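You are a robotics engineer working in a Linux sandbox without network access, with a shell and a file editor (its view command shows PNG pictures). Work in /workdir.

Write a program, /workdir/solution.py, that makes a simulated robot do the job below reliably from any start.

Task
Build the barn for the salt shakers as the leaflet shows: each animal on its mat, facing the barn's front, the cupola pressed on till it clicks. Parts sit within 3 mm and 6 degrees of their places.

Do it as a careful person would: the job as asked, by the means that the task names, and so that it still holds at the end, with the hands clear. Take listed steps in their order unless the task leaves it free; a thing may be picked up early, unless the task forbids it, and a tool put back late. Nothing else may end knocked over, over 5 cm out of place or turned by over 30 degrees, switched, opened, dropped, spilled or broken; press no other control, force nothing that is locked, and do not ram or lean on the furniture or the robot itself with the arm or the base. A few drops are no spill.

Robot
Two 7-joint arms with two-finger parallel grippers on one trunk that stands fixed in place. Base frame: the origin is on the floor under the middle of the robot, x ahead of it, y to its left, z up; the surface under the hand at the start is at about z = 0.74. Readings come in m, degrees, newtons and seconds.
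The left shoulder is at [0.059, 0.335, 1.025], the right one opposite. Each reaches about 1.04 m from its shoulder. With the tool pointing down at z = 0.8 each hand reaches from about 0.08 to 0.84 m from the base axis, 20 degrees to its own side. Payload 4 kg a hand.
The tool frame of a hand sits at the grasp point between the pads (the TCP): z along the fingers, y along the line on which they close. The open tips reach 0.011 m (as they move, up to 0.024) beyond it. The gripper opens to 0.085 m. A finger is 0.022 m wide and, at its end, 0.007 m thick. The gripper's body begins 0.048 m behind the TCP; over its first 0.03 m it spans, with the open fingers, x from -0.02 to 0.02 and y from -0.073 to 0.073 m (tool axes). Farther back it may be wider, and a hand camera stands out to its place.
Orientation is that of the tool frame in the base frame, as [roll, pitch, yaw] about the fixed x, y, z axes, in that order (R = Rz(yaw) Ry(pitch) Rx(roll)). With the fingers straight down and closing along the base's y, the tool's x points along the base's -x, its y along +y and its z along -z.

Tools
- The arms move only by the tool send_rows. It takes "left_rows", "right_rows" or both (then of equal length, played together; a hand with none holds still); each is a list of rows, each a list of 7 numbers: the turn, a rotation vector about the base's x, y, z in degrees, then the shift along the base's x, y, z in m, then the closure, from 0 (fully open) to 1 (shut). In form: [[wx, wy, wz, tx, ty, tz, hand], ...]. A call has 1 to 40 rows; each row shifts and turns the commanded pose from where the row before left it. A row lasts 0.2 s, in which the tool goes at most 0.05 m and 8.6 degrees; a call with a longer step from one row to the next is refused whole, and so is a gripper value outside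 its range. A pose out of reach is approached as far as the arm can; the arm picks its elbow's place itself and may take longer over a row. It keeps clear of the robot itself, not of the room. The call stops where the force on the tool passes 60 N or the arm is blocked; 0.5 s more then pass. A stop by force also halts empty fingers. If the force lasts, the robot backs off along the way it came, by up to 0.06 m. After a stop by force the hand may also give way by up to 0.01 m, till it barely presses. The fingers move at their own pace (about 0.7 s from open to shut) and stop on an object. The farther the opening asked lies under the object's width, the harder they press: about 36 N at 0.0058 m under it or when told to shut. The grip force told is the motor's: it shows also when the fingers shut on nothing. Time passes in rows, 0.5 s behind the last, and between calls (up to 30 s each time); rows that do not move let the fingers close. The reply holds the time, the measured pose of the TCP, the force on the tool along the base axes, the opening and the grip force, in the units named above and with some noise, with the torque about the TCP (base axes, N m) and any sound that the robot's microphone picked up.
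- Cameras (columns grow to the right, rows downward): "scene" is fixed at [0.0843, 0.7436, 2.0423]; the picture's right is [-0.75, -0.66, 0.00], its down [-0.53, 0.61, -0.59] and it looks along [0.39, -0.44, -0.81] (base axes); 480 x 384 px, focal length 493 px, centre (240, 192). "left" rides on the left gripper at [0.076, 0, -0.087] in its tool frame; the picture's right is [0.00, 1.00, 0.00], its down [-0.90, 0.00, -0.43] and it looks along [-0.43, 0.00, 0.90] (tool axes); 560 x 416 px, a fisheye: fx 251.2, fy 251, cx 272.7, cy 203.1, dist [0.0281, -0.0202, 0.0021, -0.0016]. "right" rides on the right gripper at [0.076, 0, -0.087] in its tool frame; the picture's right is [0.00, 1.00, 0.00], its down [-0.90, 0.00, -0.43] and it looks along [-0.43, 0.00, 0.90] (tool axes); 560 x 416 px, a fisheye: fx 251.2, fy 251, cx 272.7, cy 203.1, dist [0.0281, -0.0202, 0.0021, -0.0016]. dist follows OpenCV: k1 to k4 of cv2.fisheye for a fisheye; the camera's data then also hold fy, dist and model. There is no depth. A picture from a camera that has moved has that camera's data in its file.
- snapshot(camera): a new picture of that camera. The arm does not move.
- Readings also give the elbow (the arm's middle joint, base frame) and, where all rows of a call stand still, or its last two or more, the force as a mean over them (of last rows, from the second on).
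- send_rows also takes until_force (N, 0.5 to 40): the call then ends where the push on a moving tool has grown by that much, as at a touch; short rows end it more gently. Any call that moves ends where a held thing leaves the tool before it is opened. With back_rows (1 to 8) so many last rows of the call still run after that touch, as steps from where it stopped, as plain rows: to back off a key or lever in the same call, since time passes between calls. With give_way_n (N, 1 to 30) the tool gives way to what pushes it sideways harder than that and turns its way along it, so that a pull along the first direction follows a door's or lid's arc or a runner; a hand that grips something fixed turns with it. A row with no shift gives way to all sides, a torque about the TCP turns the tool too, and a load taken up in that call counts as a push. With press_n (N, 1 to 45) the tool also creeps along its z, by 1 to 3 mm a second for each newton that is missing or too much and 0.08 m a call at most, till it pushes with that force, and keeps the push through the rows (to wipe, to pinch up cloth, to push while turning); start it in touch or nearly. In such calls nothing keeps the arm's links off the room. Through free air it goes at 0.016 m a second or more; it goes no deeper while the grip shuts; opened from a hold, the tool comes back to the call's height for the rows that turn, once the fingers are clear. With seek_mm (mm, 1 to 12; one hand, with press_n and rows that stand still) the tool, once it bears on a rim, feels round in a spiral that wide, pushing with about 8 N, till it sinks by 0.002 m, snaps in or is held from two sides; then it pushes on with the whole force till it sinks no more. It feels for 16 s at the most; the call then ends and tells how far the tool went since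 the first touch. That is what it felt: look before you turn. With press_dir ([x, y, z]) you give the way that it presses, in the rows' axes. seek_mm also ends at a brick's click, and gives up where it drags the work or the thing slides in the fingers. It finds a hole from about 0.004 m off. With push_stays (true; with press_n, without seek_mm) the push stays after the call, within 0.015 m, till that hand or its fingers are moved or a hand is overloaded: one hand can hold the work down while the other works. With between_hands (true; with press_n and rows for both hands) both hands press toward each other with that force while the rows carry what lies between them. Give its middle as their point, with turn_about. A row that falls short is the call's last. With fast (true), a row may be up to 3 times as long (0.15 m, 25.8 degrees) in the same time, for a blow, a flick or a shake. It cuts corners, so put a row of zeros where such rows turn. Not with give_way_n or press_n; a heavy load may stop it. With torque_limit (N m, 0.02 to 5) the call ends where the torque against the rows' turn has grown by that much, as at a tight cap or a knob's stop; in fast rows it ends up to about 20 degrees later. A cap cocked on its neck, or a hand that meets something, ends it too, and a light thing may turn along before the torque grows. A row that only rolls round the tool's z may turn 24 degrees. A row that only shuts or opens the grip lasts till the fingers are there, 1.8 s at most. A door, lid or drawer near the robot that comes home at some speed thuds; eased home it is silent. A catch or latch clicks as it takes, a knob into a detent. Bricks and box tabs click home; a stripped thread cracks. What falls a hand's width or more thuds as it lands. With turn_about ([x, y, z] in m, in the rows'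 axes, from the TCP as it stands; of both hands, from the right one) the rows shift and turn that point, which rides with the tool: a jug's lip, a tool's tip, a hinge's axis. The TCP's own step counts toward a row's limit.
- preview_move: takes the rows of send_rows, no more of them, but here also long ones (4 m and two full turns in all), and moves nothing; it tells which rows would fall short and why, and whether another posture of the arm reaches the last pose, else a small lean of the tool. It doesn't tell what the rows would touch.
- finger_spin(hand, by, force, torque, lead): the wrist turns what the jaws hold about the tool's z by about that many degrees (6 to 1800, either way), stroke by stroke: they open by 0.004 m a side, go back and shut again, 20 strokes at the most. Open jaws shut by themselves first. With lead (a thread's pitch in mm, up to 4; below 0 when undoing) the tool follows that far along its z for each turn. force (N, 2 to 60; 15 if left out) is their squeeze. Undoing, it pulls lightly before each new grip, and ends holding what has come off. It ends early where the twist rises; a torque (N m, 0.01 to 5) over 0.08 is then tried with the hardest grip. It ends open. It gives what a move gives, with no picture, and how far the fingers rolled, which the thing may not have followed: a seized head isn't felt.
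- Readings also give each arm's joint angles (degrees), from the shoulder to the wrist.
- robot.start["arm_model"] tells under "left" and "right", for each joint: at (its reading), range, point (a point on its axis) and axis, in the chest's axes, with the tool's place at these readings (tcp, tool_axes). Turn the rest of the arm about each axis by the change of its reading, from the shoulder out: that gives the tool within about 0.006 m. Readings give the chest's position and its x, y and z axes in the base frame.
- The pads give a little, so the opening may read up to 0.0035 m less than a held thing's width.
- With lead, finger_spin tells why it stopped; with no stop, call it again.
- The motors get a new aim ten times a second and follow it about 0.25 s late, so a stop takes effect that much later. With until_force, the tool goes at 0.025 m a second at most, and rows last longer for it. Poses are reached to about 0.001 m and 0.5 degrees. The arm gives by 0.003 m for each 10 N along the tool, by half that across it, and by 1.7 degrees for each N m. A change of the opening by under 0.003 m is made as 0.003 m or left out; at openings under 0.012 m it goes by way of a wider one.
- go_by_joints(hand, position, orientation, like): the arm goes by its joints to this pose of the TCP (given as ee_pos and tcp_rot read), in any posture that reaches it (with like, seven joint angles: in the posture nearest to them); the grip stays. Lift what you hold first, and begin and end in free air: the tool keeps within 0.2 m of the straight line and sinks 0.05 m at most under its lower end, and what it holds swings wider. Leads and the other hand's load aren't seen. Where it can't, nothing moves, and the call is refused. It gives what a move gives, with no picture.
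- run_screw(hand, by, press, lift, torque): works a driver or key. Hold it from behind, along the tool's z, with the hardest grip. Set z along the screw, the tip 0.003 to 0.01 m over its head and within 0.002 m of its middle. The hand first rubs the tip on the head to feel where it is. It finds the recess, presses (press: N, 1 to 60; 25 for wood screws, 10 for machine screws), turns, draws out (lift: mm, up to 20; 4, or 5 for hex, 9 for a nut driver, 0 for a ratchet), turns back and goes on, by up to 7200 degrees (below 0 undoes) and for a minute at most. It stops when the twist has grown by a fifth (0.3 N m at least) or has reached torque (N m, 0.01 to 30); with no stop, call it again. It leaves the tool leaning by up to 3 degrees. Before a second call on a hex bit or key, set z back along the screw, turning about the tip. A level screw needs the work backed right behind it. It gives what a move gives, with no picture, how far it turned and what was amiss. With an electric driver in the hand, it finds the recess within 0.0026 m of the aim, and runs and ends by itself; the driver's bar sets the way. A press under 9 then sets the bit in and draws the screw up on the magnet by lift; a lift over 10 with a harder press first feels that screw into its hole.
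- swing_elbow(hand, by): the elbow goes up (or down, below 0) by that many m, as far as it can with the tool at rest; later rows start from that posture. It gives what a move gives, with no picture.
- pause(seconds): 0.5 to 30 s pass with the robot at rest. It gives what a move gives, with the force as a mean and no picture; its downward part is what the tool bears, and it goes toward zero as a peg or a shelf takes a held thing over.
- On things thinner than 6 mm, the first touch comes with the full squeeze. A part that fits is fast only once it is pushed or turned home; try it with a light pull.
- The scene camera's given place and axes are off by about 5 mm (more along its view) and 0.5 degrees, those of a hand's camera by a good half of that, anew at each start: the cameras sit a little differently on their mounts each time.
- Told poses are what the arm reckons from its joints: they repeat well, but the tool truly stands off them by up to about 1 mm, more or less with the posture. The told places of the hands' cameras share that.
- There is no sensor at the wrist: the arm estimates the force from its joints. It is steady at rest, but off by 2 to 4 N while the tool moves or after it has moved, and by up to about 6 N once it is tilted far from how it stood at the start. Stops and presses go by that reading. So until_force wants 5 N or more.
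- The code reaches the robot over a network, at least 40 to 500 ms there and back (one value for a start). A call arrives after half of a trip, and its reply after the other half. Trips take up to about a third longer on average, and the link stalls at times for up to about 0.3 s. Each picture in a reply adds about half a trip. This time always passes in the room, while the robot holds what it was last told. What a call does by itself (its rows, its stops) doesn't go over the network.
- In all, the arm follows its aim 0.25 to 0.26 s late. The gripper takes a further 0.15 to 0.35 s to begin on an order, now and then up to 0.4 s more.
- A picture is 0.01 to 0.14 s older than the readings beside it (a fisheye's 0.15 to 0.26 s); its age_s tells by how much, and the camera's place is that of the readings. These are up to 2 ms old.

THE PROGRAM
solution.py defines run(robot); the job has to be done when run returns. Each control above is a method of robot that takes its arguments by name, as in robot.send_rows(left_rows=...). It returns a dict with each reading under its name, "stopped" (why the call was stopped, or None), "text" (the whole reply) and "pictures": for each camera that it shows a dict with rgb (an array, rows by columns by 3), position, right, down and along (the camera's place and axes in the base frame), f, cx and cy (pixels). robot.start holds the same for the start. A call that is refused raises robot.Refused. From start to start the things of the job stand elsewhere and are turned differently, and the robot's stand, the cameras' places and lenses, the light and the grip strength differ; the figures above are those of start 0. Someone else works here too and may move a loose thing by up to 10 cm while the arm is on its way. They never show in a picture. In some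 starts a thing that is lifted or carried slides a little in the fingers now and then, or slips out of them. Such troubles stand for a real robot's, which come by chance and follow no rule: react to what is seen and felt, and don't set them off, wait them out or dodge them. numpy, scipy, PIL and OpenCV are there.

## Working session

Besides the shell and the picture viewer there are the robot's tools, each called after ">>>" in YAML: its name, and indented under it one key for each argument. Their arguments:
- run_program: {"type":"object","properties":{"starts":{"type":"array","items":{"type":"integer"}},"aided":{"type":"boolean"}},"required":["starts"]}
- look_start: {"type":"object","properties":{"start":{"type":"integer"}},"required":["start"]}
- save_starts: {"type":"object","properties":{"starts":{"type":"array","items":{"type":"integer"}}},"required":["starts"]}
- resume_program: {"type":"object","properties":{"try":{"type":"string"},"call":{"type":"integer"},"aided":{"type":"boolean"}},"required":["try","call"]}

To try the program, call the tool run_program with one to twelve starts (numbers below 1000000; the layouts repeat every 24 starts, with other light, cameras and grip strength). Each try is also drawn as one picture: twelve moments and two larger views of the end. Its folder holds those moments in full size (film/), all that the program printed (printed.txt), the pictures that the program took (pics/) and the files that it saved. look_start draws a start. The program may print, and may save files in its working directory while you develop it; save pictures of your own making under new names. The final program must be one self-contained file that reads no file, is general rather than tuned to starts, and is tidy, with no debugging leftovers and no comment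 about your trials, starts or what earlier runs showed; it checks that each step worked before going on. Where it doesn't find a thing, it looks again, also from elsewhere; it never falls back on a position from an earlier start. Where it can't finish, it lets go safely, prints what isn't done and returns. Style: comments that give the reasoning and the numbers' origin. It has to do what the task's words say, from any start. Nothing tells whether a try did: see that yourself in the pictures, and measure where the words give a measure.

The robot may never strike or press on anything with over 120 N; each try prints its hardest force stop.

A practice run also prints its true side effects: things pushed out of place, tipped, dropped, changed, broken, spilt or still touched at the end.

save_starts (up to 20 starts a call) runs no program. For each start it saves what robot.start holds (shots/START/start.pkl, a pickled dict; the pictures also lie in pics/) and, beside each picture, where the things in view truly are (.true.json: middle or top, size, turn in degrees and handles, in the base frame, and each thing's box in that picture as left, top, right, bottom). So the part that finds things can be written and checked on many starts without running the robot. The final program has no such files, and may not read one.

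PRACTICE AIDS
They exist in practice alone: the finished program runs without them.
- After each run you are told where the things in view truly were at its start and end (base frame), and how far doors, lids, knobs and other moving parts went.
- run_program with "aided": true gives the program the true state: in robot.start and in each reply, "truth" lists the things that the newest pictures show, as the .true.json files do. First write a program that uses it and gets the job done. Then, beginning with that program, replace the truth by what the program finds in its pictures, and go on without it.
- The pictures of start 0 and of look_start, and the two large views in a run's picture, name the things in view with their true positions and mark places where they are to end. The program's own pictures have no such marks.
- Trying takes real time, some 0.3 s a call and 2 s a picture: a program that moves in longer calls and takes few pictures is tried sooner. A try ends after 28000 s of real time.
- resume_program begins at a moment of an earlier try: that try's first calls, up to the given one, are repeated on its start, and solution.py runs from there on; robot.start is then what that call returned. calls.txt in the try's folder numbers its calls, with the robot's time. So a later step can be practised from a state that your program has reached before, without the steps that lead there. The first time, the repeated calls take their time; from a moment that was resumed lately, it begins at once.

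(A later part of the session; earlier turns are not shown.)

View /workdir/v/a.png

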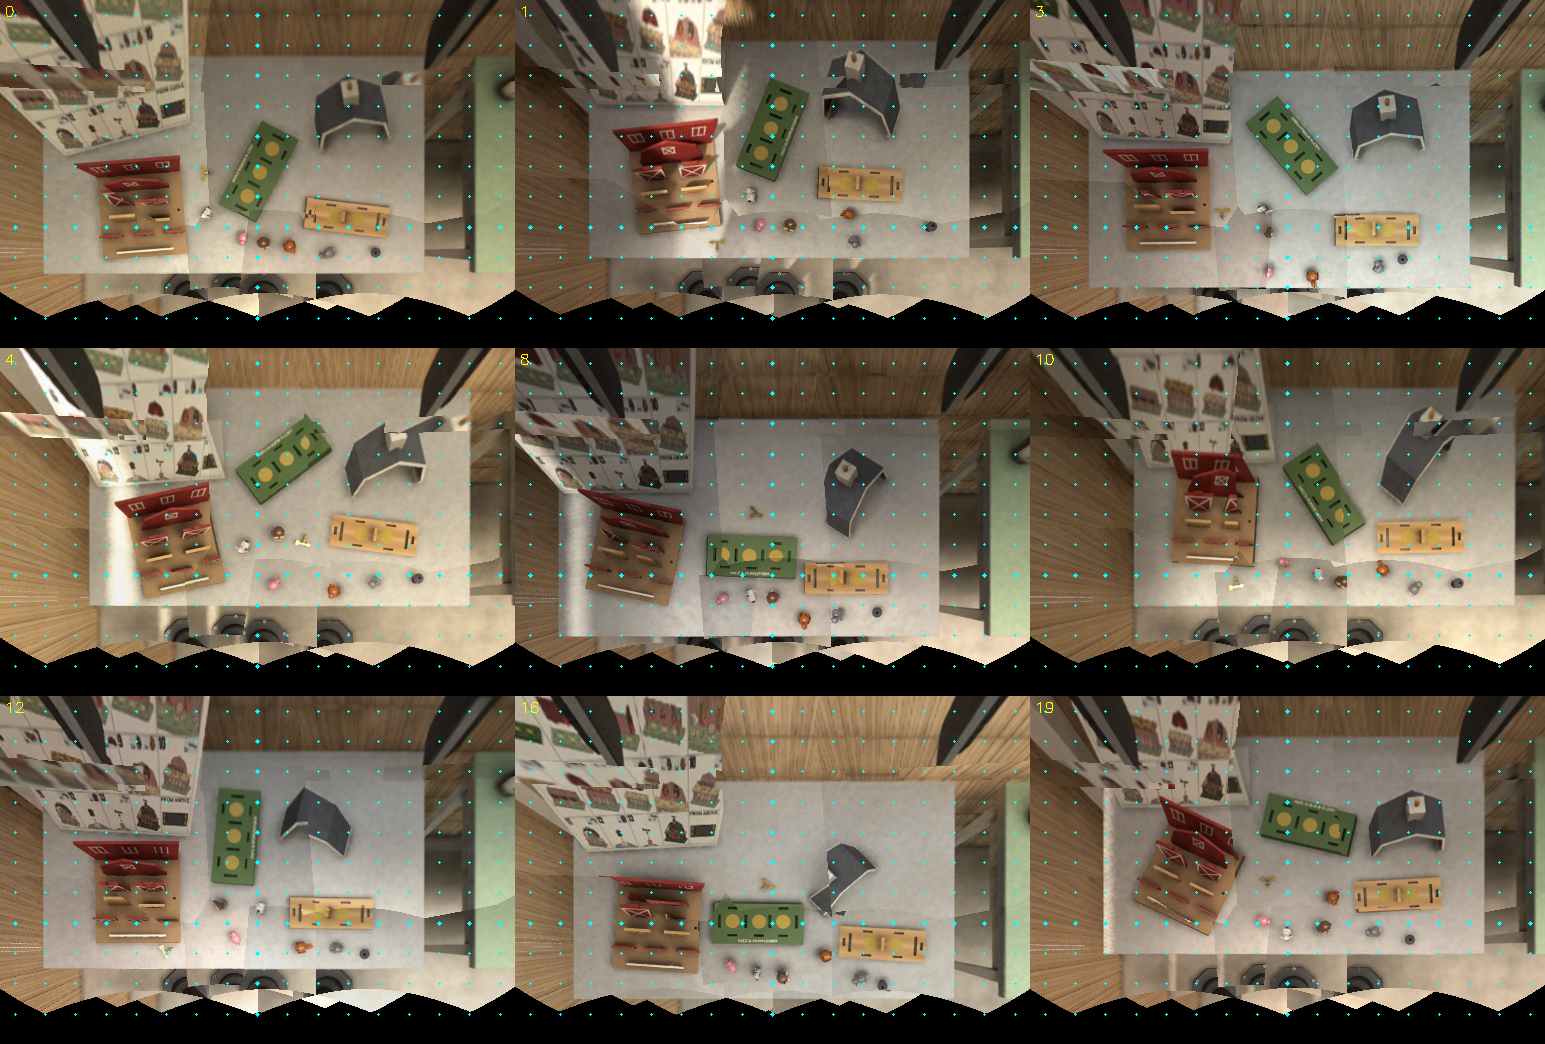

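```bash
cd /workdir && ls -la . src dev | head -120
```

```text
.:
total 60
drwxr-xr-x  9 agent agent 4096 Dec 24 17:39 .
drwxr-xr-x 22 root  root  4096 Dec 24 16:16 ..
drwxr-xr-x  3 agent agent 4096 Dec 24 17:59 dev
-rw-r--r--  1 agent agent  810 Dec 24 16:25 mont.py
drwxr-xr-x  2 agent agent 4096 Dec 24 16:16 pics
drwxr-xr-x 32 agent agent 4096 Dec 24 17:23 runs
drwxr-xr-x 42 agent agent 4096 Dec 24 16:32 shots
-rw-r--r--  1 agent agent 5745 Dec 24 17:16 solution.py
drwxr-xr-x  2 agent agent 4096 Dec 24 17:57 src
drwxr-xr-x  3 agent agent 4096 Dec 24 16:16 start0
-rw-r--r--  1 agent agent  612 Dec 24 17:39 t.py
-rw-r--r--  1 agent agent  143 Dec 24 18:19 t2.py
drwxr-xr-x  2 agent agent 4096 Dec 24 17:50 v

dev:
total 172
drwxr-xr-x 3 agent agent 4096 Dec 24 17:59 .
drwxr-xr-x 9 agent agent 4096 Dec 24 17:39 ..
-rw-r--r-- 1 agent agent  232 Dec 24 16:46 c15l.npy
-rw-r--r-- 1 agent agent  208 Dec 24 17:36 c15r.npy
-rw-r--r-- 1 agent agent 4165 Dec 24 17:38 calib.pkl
-rw-r--r-- 1 agent agent 2940 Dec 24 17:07 cam.py
-rw-r--r-- 1 agent agent  122 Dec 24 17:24 data.py
-rw-r--r-- 1 agent agent  895 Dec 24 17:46 fit_animal.py
-rw-r--r-- 1 agent agent  618 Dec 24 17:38 gp.pkl
-rw-r--r-- 1 agent agent 3156 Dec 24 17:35 grip0.py
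-rw-r--r-- 1 agent agent 9806 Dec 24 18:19 lab.py
drwxr-xr-x 2 agent agent 4096 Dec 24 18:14 layouts
-rw-r--r-- 1 agent agent 1274 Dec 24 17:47 s_cow.out
-rw-r--r-- 1 agent agent 1073 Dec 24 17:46 s_cow.txt
-rw-r--r-- 1 agent agent  235 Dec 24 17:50 s_cupola.out
-rw-r--r-- 1 agent agent  223 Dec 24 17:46 s_cupola.txt
-rw-r--r-- 1 agent agent 1079 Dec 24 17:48 s_hen.out
-rw-r--r-- 1 agent agent  892 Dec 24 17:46 s_hen.txt
-rw-r--r-- 1 agent agent  458 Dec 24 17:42 s_loft.out
-rw-r--r-- 1 agent agent  397 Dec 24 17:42 s_loft.txt
-rw-r--r-- 1 agent agent  995 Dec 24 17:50 s_owl.out
-rw-r--r-- 1 agent agent  827 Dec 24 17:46 s_owl.txt
-rw-r--r-- 1 agent agent  740 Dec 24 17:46 s_pig.out
-rw-r--r-- 1 agent agent  628 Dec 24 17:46 s_pig.txt
-rw-r--r-- 1 agent agent  871 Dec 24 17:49 s_rabbit.out
-rw-r--r-- 1 agent agent  724 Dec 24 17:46 s_rabbit.txt
-rw-r--r-- 1 agent agent 1264 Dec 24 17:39 s_rack.txt
-rw-r--r-- 1 agent agent  965 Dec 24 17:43 s_roof.out
-rw-r--r-- 1 agent agent  884 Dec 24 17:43 s_roof.txt
-rw-r--r-- 1 agent agent  509 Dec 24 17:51 s_vane.out
-rw-r--r-- 1 agent agent  482 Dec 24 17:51 s_vane.txt
-rw-r--r-- 1 agent agent 1844 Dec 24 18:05 survey_test.py
-rw-r--r-- 1 agent agent  705 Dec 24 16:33 x1.py
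-rw-r--r-- 1 agent agent 2251 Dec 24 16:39 x2.py
-rw-r--r-- 1 agent agent 1772 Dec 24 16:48 x3.py
-rw-r--r-- 1 agent agent 4547 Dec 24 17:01 x4.py
-rw-r--r-- 1 agent agent  993 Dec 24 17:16 x5.py
-rw-r--r-- 1 agent agent 4752 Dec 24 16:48 xlib.py

src:
total 56
drwxr-xr-x 2 agent agent  4096 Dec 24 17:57 .
drwxr-xr-x 9 agent agent  4096 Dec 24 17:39 ..
-rw-r--r-- 1 agent agent  7651 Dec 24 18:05 a_geometry.py
-rw-r--r-- 1 agent agent 12791 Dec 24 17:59 b_shapes.py
-rw-r--r-- 1 agent agent 13021 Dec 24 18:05 c_vision.py
-rw-r--r-- 1 agent agent  7280 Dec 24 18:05 d_search.py
```

```bash
cd /workdir && cat src/a_geometry.py src/b_shapes.py
```

```text
import functools
import itertools
import math

import cv2
import numpy as np
from scipy import fft
from scipy.spatial import ConvexHull
from scipy.spatial.transform import Rotation

# ----------------------------------------------------------------------------
# Poses and solids. All lengths are mm and all angles degrees; a pose is a 4x4.
# ----------------------------------------------------------------------------


def pose(x=0.0, y=0.0, z=0.0, yaw=0.0, pitch=0.0, roll=0.0):
    T = np.eye(4)
    T[:3, :3] = Rotation.from_euler("xyz", [roll, pitch, yaw], degrees=True).as_matrix()
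    T[:3, 3] = x, y, z
    return T


def frame(origin, axes):
    T = np.eye(4)
    T[:3, :3], T[:3, 3] = axes, origin
    return T


def inv(T):
    return frame(-T[:3, :3].T @ T[:3, 3], T[:3, :3].T)


def apply(T, points):
    return np.asarray(points, float) @ T[:3, :3].T + T[:3, 3]


def shifted(T, by):
    return frame(T[:3, 3] + by, T[:3, :3])


def raised(T, by):
    return shifted(T, (0, 0, by))


def spin(rotvec):
    return Rotation.from_rotvec(rotvec, degrees=True).as_matrix()


def turn_between(A, B):
    """The rotation vector, in the outer axes, that turns pose A into pose B."""
    return Rotation.from_matrix(B[:3, :3] @ A[:3, :3].T).as_rotvec(degrees=True)


def apart(A, B):
    """Distance and angle between two poses."""
    return norm(B[:3, 3] - A[:3, 3]), norm(turn_between(A, B))


def heading(T):
    return math.degrees(math.atan2(T[1, 0], T[0, 0]))


def tilt(T):
    return math.degrees(math.acos(np.clip(T[2, 2], -1, 1)))


def wrap(angle):
    return (angle + 180) % 360 - 180


def norm(v):
    return float(np.linalg.norm(v))


def unit(v):
    return np.asarray(v, float) / norm(v)


class Hull:
    """A convex solid with flat faces. As paint it only recolours what it encloses."""

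    def __init__(self, points, colour, paint=False):
        hull = ConvexHull(points)
        planes = np.unique(hull.equations.round(5), axis=0)
        self.normals, self.offsets = planes[:, :3], -planes[:, 3]
        self.corners = hull.points[hull.vertices]
        self.triangles = hull.points[hull.simplices]
        self.colour, self.paint = np.float32(colour), paint

    def outside(self, points):
        """How far the points are outside (a lower bound); negative inside."""
        return (points @ self.normals.T - self.offsets).max(-1)

    def skin(self, step):
        """Points all over the surface, about a step apart."""
        points = []
        for a, b, c in self.triangles:
            n = int(max(norm(b - a), norm(c - a), norm(c - b)) / step) + 1
            i, j = np.tril_indices(n + 1)
            points.append(a + np.outer(i, b - a) / n + np.outer(j, c - b) / n)
        return np.concatenate(points)

    def cast(self, eye, x, y):
        """Inverse depth (0 for a miss) and normal of what the rays (x, y, 1) of a
        pinhole at the pose `eye` hit. A plane's inverse depth is linear in x and y."""
        gaps = self.offsets - self.normals @ eye[:3, 3]
        front = gaps < 0
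        if not front.any():
            return None
        k = np.float32(self.normals @ eye[:3, :3] / np.where(gaps == 0, 1e-6, gaps)[:, None])[:, :, None, None]
        planes = k[:, 0] * x + (k[:, 1] * y + k[:, 2])
        entries = planes[front]
        near = entries.min(0)
        hit = near > planes[~front].max(0, initial=0)
        return near * hit, lambda where: self.normals[front][entries[:, where].argmin(0)]


class Egg:
    """An ellipsoid, turned about its centre by roll, pitch and yaw."""

    def __init__(self, centre, radii, colour, roll=0, pitch=0, yaw=0, paint=False):
        self.centre, self.radii = np.array(centre, float), np.array(radii, float)
        self.axes = pose(yaw=yaw, pitch=pitch, roll=roll)[:3, :3]
        self.squash = (self.axes / self.radii).T        # maps it onto the unit ball
        self.corners = self.centre + np.array(list(itertools.product(*zip(-self.radii, self.radii)))) @ self.axes.T
        self.colour, self.paint = np.float32(colour), paint

    def outside(self, points):
        q = (points - self.centre) @ self.squash.T
        size = np.linalg.norm(q, axis=-1) + 1e-9
        return size * (size - 1) / (np.linalg.norm(q / self.radii, axis=-1) + 1e-9)

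    def skin(self, step):
        n = int(13 * (self.radii.max() / step) ** 2) + 12
        z = np.linspace(-1, 1, n)
        turn, r = 2.39996 * np.arange(n), np.sqrt(1 - z * z)       # the golden angle spreads them evenly
        return self.centre + (np.c_[r * np.cos(turn), r * np.sin(turn), z] * self.radii) @ self.axes.T

    def cast(self, eye, x, y):
        start = self.squash @ (eye[:3, 3] - self.centre)
        far = start @ start - 1
        if far <= 0:
            return None
        rays = [m[0] * x + (m[1] * y + m[2]) for m in self.squash @ eye[:3, :3]]
        along = -sum(s * r for s, r in zip(start, rays))
        root = along * along - far * sum(r * r for r in rays)
        near = np.float32((along + np.sqrt(np.abs(root))) / far * ((root > 0) & (along > 0)))

        def normal(where):
            n = (start + np.stack([r[where] for r in rays], -1) / near[where][:, None]) @ self.squash
            return n / np.linalg.norm(n, axis=1, keepdims=True)
        return near, normal


def box(x, y, z, colour, paint=False):
    """A box; each extent is a (low, high) pair, or a full size about zero."""
    return Hull(list(itertools.product(*[(-e / 2, e / 2) if np.isscalar(e) else e for e in (x, y, z)])), colour, paint)


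def around(middle, size):
    return middle - size / 2, middle + size / 2


def plate(outline, thickness, colour, paint=False):
    """An (x, z) outline given a thickness along y."""
    sides = (-thickness / 2, thickness / 2) if np.isscalar(thickness) else thickness
    return Hull([(x, y, z) for x, z in outline for y in sides], colour, paint)


def mirrored(outline):
    return list(outline) + [(-x, z) for x, z in outline]


def lathe(profile, colour, x=0, y=0, sides=24, paint=False):
    """A round solid about an upright axis, from (radius, z) pairs."""
    turns = np.arange(sides) * 2 * np.pi / sides
    grow = 2 / (1 + math.cos(math.pi / sides))      # so that the polygon has the circle's mean width
    return Hull([(x + grow * r * math.cos(a), y + grow * r * math.sin(a), z) for r, z in profile for a in turns],
                colour, paint)


class Shape:
    """A rigid thing made of solids."""

    def __init__(self, *solids, shaded=True):
        self.solids, self.shaded = solids, shaded
        self.matter = [s for s in solids if not s.paint]
        corners = np.concatenate([s.corners for s in self.matter])
        self.low, self.high = corners.min(0), corners.max(0)
        self.corners = np.array(list(itertools.product(*zip(self.low, self.high))))
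        self.middle, self.radius = (self.low + self.high) / 2, norm(self.high - self.low) / 2
        self.skins = {}

    def outside(self, points):
        return np.min([s.outside(points) for s in self.matter], axis=0)

    def nearest(self, points, limit):
        """The least distance of any of the points, if that is under the limit."""
        points = points[np.all((points > self.low - max(limit, 0)) & (points < self.high + max(limit, 0)), axis=1)]
        return self.outside(points).min() if len(points) else limit

    def skin(self, step=4):
        if step not in self.skins:
            points = np.concatenate([s.skin(step) for s in self.matter])
            points = points[self.outside(points) > -0.5]
            self.skins[step] = points[np.unique(np.round(points / (0.6 * step)), axis=0, return_index=True)[1]]
        return self.skins[step]


# ----------------------------------------------------------------------------
# The kit, measured with the hand cameras.
# ----------------------------------------------------------------------------

TABLE_Z = 740
TABLE_GREY = (170, 170, 170)
GREEN, YELLOW, RED, TRIM = (80, 115, 62), (195, 160, 70), (145, 50, 45), (225, 215, 200)
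WOOD, BOARD, SLATE, BLACK, GOLD = (200, 160, 108), (148, 118, 88), (79, 81, 87), (40, 40, 40), (210, 172, 80)

TAB = 10
STALL, SIDE, MAT_Y, BACK_Y, GATE_Y = 83.2, 124.7, 4.5, 46, -39.5


def slot(x, y, length, width, top, colour):
    return box(around(x, length), around(y, width), around(top, 1), colour, paint=True)


def mat(x, y, top, colour):
    return Egg((x, y, top), (22, 22, 0.5), colour, paint=True)


def pair(centre, radii, colour, roll=0, pitch=0, yaw=0, paint=False):
    """An ellipsoid and its mirror image in the plane x = 0."""
    return [Egg(np.multiply(centre, (side, 1, 1)), radii, colour, roll, side * pitch, side * yaw, paint) for side in (-1, 1)]


def ball(centre, radius, colour):
    return Egg(centre, (radius,) * 3, colour)


def tab(x, width, thickness, colour):
    return box(around(x, width), thickness, (-TAB, 0), colour)


def bar(a, b, width, thickness, colour=TRIM):
    """A strip of trim from a to b (x, z), on both faces of a plate."""
    side = unit((a[1] - b[1], b[0] - a[0])) * width / 2
    return plate([np.add(end, sign * side) for end in (a, b) for sign in (-1, 1)], thickness + 1, colour, paint=True)


def framed(x, width, low, high, strip, thickness, crossed):
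    inner = around(x, width - 2 * strip), (low + strip, high - strip)
    (x0, x1), (z0, z1) = inner
    bars = [((x0, z0), (x1, z1)), ((x0, z1), (x1, z0))] if crossed else [((x, z0), (x, z1))]
    return [box(around(x, width), thickness + 1, (low, high), TRIM, paint=True),
            box(inner[0], thickness + 1, inner[1], RED, paint=True), *(bar(a, b, strip, thickness) for a, b in bars)]


PIT = (30, 40, 26)
BASE = Shape(box(296, 132, (-20, 0), GREEN),
             *(slot(x, BACK_Y, 31, 9, 0, PIT) for x in (-STALL, STALL)),
             *(slot(x, MAT_Y, 9, 41, 0, PIT) for x in (-SIDE, -STALL / 2, STALL / 2, SIDE)),
             *(slot(x, GATE_Y, 31, 7, 0, PIT) for x in (-STALL, 0, STALL)),
             *(mat(x, MAT_Y, 0, YELLOW) for x in (-STALL, 0, STALL)))

WALL_HIGH = 89
BACK_WALL = Shape(box(256.5, 8, (0, WALL_HIGH), RED), *(tab(x, 30, 8, RED) for x in (-STALL, STALL)),
                  *(s for x in (-STALL, 0, STALL) for s in framed(x, 36, 43.5, 77, 3.5, 8, crossed=False)))
END_WALL = Shape(box(72, 8, (0, WALL_HIGH), RED), tab(0, 40, 8, RED), box(24, 8, (WALL_HIGH, WALL_HIGH + 8), RED),
                 *framed(0, 69.5, 1, 88, 5.2, 8, crossed=True))
DIVIDER = Shape(box(72, 8, (0, 50), WOOD), tab(0, 40, 8, WOOD))
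GATE = Shape(box(67.6, 6, (0, 28), RED), tab(0, 30, 6, RED), *framed(0, 65.5, 1, 27, 3.5, 6, crossed=True))
GABLE = Shape(plate(mirrored([(95, 0), (95, 19), (69, 78.7), (0, 108.5)]), 6, RED),
              *(tab(x, 30, 6, RED) for x in (-50, 50)), *framed(0, 32, 57.7, 89.2, 3.7, 6, crossed=True))
RAIL = Shape(box(170, 6, (0, 5), TRIM), box(170, 6, (16, 22), TRIM), *(tab(x, 30, 6, TRIM) for x in (-50, 50)),
             *(box(around(x, 6), 5, (0, 20), TRIM) for x in np.linspace(-81, 81, 9)))
LOFT_THICK, LOFT_MAT, LOFT_SLOT_Y, EAVE_X = 10, 40, 38, 105.5
KNOT = (70, 55, 40)
LOFT = Shape(box(277, 102, (-LOFT_THICK, 0), WOOD), box(10, 40, (0, 29), WOOD),
             *(s for side in (-1, 1) for s in (
                 slot(side * SIDE, 0, 9, 25, 0, KNOT), slot(side * EAVE_X, 0, 9, 61, 0, KNOT),
                 slot(side * 50, LOFT_SLOT_Y, 31, 7, 0, KNOT), slot(side * 50, -LOFT_SLOT_Y, 31, 7, 0, KNOT),
                 mat(side * LOFT_MAT, 0, 0, YELLOW))))


def gambrel(thickness, y, colour):
    eave, knee, ridge = np.array([(114, 10), (78.7, 89), (0, 123.4)])
    inner = [corner - thickness * np.array(way) for corner, way in ((eave, (1.08, 0)), (knee, (0.66, 0.8)), (ridge, (0, 1.08)))]
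    return [plate(np.multiply(outline, (side, 1)), y, colour) for side in (-1, 1)
            for outline in ([eave, knee, *inner[:2]], [knee, ridge, *inner[1:]])]


PLINTH = 140
ROOF = Shape(*gambrel(5, 93, SLATE), *gambrel(7.5, (-48.6, -46.5), TRIM), *gambrel(7.5, (46.5, 48.6), TRIM),
             *(box(around(x, 16), 94, (0, 13), TRIM) for x in (-EAVE_X, EAVE_X)),
             *(box(around(x, 8), 60, (-TAB, 0), WOOD) for x in (-EAVE_X, EAVE_X)),
             box(32, 32, (110, PLINTH), TRIM), lathe([(5, 130), (5, 147), (4, 149)], BOARD))
RACK_HOLE = 118.5
RACK = Shape(box(270, 290, (-16, 0), BOARD), slot(RACK_HOLE, 0, 7.7, 7.7, 0, BLACK))
RACK_PLACES = {"back wall": (0, 125), "gable": (0, 75), "left end wall": (-55, 25), "right end wall": (55, 25),
               "left divider": (-55, -25), "right divider": (55, -25),
               "left gate": (-98, -75), "middle gate": (0, -75), "right gate": (98, -75), "rail": (0, -125)}


def legs(x, y, radius, high, colour):
    return [lathe([(radius, 0), (radius, high)], colour, i * x, j * y, sides=8) for i in (-1, 1) for j in (-1, 1)]


def eyes(x, y, z):
    return pair((x, y, z), (1.5, 1.5, 1.5), BLACK)


def holes(y, z, colour):
    return Egg((0, y, z), (4.2, 0.8, 2), np.multiply(colour, 0.55), paint=True)


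# An animal's origin lies under the middle of its body, and it faces its own -y, as the barn does.
HIDE, SPOT, PINK, BROWN, DARK_BROWN = (215, 212, 205), (70, 68, 68), (196, 135, 142), (112, 84, 64), (85, 66, 52)
ORANGE, FUR = (172, 105, 55), (122, 122, 125)
COW = Shape(Egg((0, 0, 30.2), (12.9, 18, 13), HIDE), ball((0, -16.5, 46.9), 10.4, HIDE), *legs(8.6, 9.6, 3.8, 22, (140, 135, 120)),
            *pair((13.4, -14.7, 50.8), (4.9, 1.8, 2.7), HIDE), *pair((5.5, -15.7, 58.8), (1.4, 1.4, 5.4), (205, 192, 162), pitch=27),
            Egg((0, -25.7, 44.3), (6.5, 3.7, 4.6), PINK), *eyes(5.1, -24.6, 51.6), ball((0, -20.6, 34.3), 3.1, RED),
            Egg((0, 18.8, 25.7), (1.3, 1.3, 8.7), (140, 135, 120)), holes(2.7, 42.5, HIDE),
            *(Egg(at, radii, SPOT, paint=True) for at, radii in (((2.2, 13.5, 36.9), (6.3, 3.5, 7)), ((-9.6, 8.1, 25.4), (3.5,) * 3),
                                                                 ((-7.9, -12.4, 24.4), (6,) * 3), ((9.1, -11.1, 35.3), (6,) * 3))))
PIG = Shape(Egg((0, 0, 22.8), (15, 18.4, 13.8), PINK), Egg((0, -16.1, 25.8), (10.4, 9.3, 10.8), PINK),
            *legs(8.2, 10.5, 3.8, 15, (155, 110, 105)), *pair((7.5, -15.9, 36.4), (3.6, 1.9, 5.2), PINK, roll=20, pitch=23),
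            Egg((0, -25, 22.8), (6.4, 3.4, 5), (195, 150, 145)), *eyes(5.2, -23.6, 30.5),
            Egg((0, 19.5, 28.5), (1.2, 3.6, 3.9), PINK), holes(3.7, 36, PINK))
RABBIT = Shape(Egg((0, 0, 17.9), (14.8, 17.4, 15.7), FUR), lathe([(10.2, 0), (10.2, 5)], FUR, sides=16),
               Egg((0, -14.3, 35.6), (10.3, 11.6, 9.7), FUR), *pair((5, -8, 57.2), (3.5, 2.8, 16.5), FUR, roll=-15, pitch=7.4),
               *pair((13, 3.6, 12), (4.8, 10.3, 9.1), FUR), *pair((7.3, -16.9, 4), (4.6, 7.5, 3.7), FUR),
               ball((0, -25.8, 34.2), 1.8, PINK), *eyes(7.3, -21.2, 38.9), ball((0, 16.7, 12.2), 5.1, (180, 178, 170)),
               Egg((0, -10.9, 26.9), (9.8, 9.8, 2), YELLOW, roll=11), holes(3.3, 33.3, FUR))
HEN = Shape(Egg((0, 0, 18.8), (16.2, 19.7, 16.3), ORANGE), lathe([(10, 0), (10, 5)], ORANGE, sides=16),
            Egg((0, -11.4, 37.5), (8.3, 8.3, 15.7), ORANGE, roll=-6.7), Egg((0, -12.8, 54.6), (7.9, 8.8, 7.8), ORANGE),
            Egg((0, -23, 53.3), (2, 4.1, 2), YELLOW), *eyes(6.5, -17.4, 56.2), Egg((0, -20.5, 47), (1.8, 2.3, 4.2), RED),
            *(Egg((0, y, z), (1.6, 3.1, 4.4), RED) for y, z in ((-17.4, 62.7), (-12.9, 63.8), (-8.3, 62.8))),
            *pair((16.3, 2.7, 22.1), (3, 13.3, 8.4), (100, 74, 55)), Egg((0, 16.6, 38.3), (2.8, 4.5, 13), ORANGE, roll=-17),
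            *pair((6.4, 17.1, 34.5), (2.6, 4.2, 11.3), ORANGE, roll=-16, pitch=13), holes(3, 34.8, ORANGE))
OWL = Shape(lathe([(10, 0), (16.5, 9.5), (18.8, 20.3), (17.8, 34.7), (17.1, 51.8), (14.2, 58.4), (6.6, 64), (0, 64.6)], BROWN, sides=20),
            *pair((7.7, -15.6, 50), (7.6, 2.3, 7.6), TRIM), *pair((8, -17.2, 50), (4.3, 1.5, 4.3), ORANGE),
            *pair((7.6, -18.4, 49.8), (2.3, 1, 2.3), BLACK), Egg((0, -18.5, 42.8), (2, 2, 4.7), BLACK),
            *pair((11.5, -2.7, 65.1), (2.5, 2.4, 6.5), BROWN, pitch=23.4), *pair((17.7, 2.5, 27.4), (2.5, 10.8, 16.6), DARK_BROWN),
            *pair((5.3, -14.8, 2.1), (4.1, 5.2, 2.1), ORANGE), Egg((0, -14.3, 20.5), (12, 8, 12.5), TRIM, paint=True),
            holes(0, 64.6, BROWN))
CUPOLA_HIGH = 33
CUPOLA = Shape(lathe([(12.8, 0), (12.8, 22)], (125, 45, 40)), lathe([(16, 22), (16, 24.2), (6.3, CUPOLA_HIGH)], SLATE),
               Egg((0, 0, CUPOLA_HIGH), (4.8, 4.8, 0.5), (30, 30, 30), paint=True))
# The vane's origin is under its collar; its arrow points along its own x.
ARROW_Z, BRASS = 20.6, (145, 115, 58)
VANE = Shape(lathe([(1.4, -12.4), (2.7, -9), (2.7, ARROW_Z - 3)], BRASS, sides=12), lathe([(6, 0), (6, 2.5)], BRASS, sides=16),
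             *(plate([(x, ARROW_Z + side * z) for x, z in outline for side in (-1, 1)], 3, GOLD) for outline in
               ([(-26, 8), (-17, 8), (-13, 3)], [(-15, 3), (15, 3)], [(12, 8), (26.2, 0)])))


def leaflet(high):
    """The leaflet up to a height, with its sheet in the plane y = 0 and its pictures as blots."""
    blots = [(-163, 215, 35, 11), (-79, 228, 28, 12), (-82, 202, 35, 11), (0, 210, 34, 18), (81, 216, 32, 19), (163, 214, 40, 28),
             (-162, 126, 32, 19), (-81, 127, 34, 25), (0, 124, 28, 27), (81, 118, 38, 25), (163, 126, 32, 28),
             (-161, 38, 25, 29), (-81, 48, 7, 9), (-80, 12, 34, 10), (0, 10, 22, 10), (81, 38, 32, 30), (163, 43, 41, 18)]
    stand = Hull([(x, y, z) for x in (-170, 170) for y, z in ((3, 0), (3, high), (0.43 * high, 0.25 * high))], TABLE_GREY)
    return Shape(box(424, (0, 3), (0, high), (235, 228, 215)), stand,
                 *(Egg((x, 0, z), (rx, 1, rz), (125, 105, 88), paint=True) for x, z, rx, rz in blots))


ANIMALS = {"cow": COW, "pig": PIG, "rabbit": RABBIT, "hen": HEN, "owl": OWL}
SHAPES = {"base": BASE, "back wall": BACK_WALL, "gable": GABLE, "rail": RAIL, "rack": RACK, "loft": LOFT, "roof": ROOF,
          "cupola": CUPOLA, "vane": VANE, "leaflet": leaflet(300), **ANIMALS,
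          **dict.fromkeys(("left end wall", "right end wall"), END_WALL),
          **dict.fromkeys(("left divider", "right divider"), DIVIDER),
          **dict.fromkeys(("left gate", "middle gate", "right gate"), GATE)}


# ----------------------------------------------------------------------------
# The gripper, in its tool frame. It is drawn to hide what it hides, and its
# outline in its own camera's picture tells how that camera sits on its mount.
# ----------------------------------------------------------------------------

OPEN = 85.2
MOUNT = pose(76.4, 0, -87, pitch=-25.5) @ pose(yaw=90)     # the camera as the data sheet has it


def tip_rise(width):
    """How much farther than when open the fingers reach: they swing on links of 57.5 mm."""
    return math.sqrt(57.5 ** 2 - (37 + (width - OPEN) / 2) ** 2) - 44


def tip_reach(width):
    return 11 + tip_rise(width)


@functools.lru_cache(maxsize=None)
def gripper(width):
    swing = np.array([(width - OPEN) / 2, tip_rise(width)])
    angle = math.atan2(37, 44) - math.atan2(*(swing + (37, 44)))
    root, crank = np.array([13.2, -77.5]), np.array([30.6, -83.5])
    inner, outer = swing + (50.2, -33.5), swing + (68.2, -40)
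    knee = crank + spin((0, 0, math.degrees(angle)))[:2, :2] @ (31.5, -4.1)
    ring = np.array([(math.cos(a), math.sin(a)) for a in np.arange(16) * math.pi / 8])

    def link(a, b, radius):
        return np.r_[a + radius * ring, b + radius * ring]

    # Each piece: its half thickness along x and its (y, z) outline.
    pieces = [(7.1, swing + [(48, -35), (56, -35), (56, 4.6), (48, 4.6)]),
              (9.2, swing + [(50, -29.3), (68, -35.8), (68, -41.9), (46, -41.9)]),
              (12.15, link(inner, 0.6 * inner + 0.4 * root, 5.75)),
              (17.3, link(0.63 * inner + 0.37 * root, root, 5.95)),
              (12, link(outer, knee, 5.95)), (11, link(knee, crank, 6.5)),
              (8, [(0, -49.4), (8.2, -47.2), (15.95, -47.2), (15.95, -60), (0, -60)]),
              (10.9, [(0, -51.3), (15.95, -51.3), (20.15, -53.45), (26, -60), (0, -60)]),
              (7.7, [(0, -58), (20, -58), (32, -66), (44.6, -85), (0, -90)])]
    pad = np.add(mirrored([(10.9, -26.1), (10.9, 8.05), (7.9, 11.1)]), (0, swing[1]))
    pads = [plate(pad, side * (swing[0] + np.array([42.65, 49.25])), BLACK) for side in (-1, 1)]
    rest = [Hull([(x, side * y, z) for x in (-half, half) for y, z in outline], BLACK)
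            for half, outline in pieces for side in (-1, 1)]
    return Shape(*pads, *rest, shaded=False)
```

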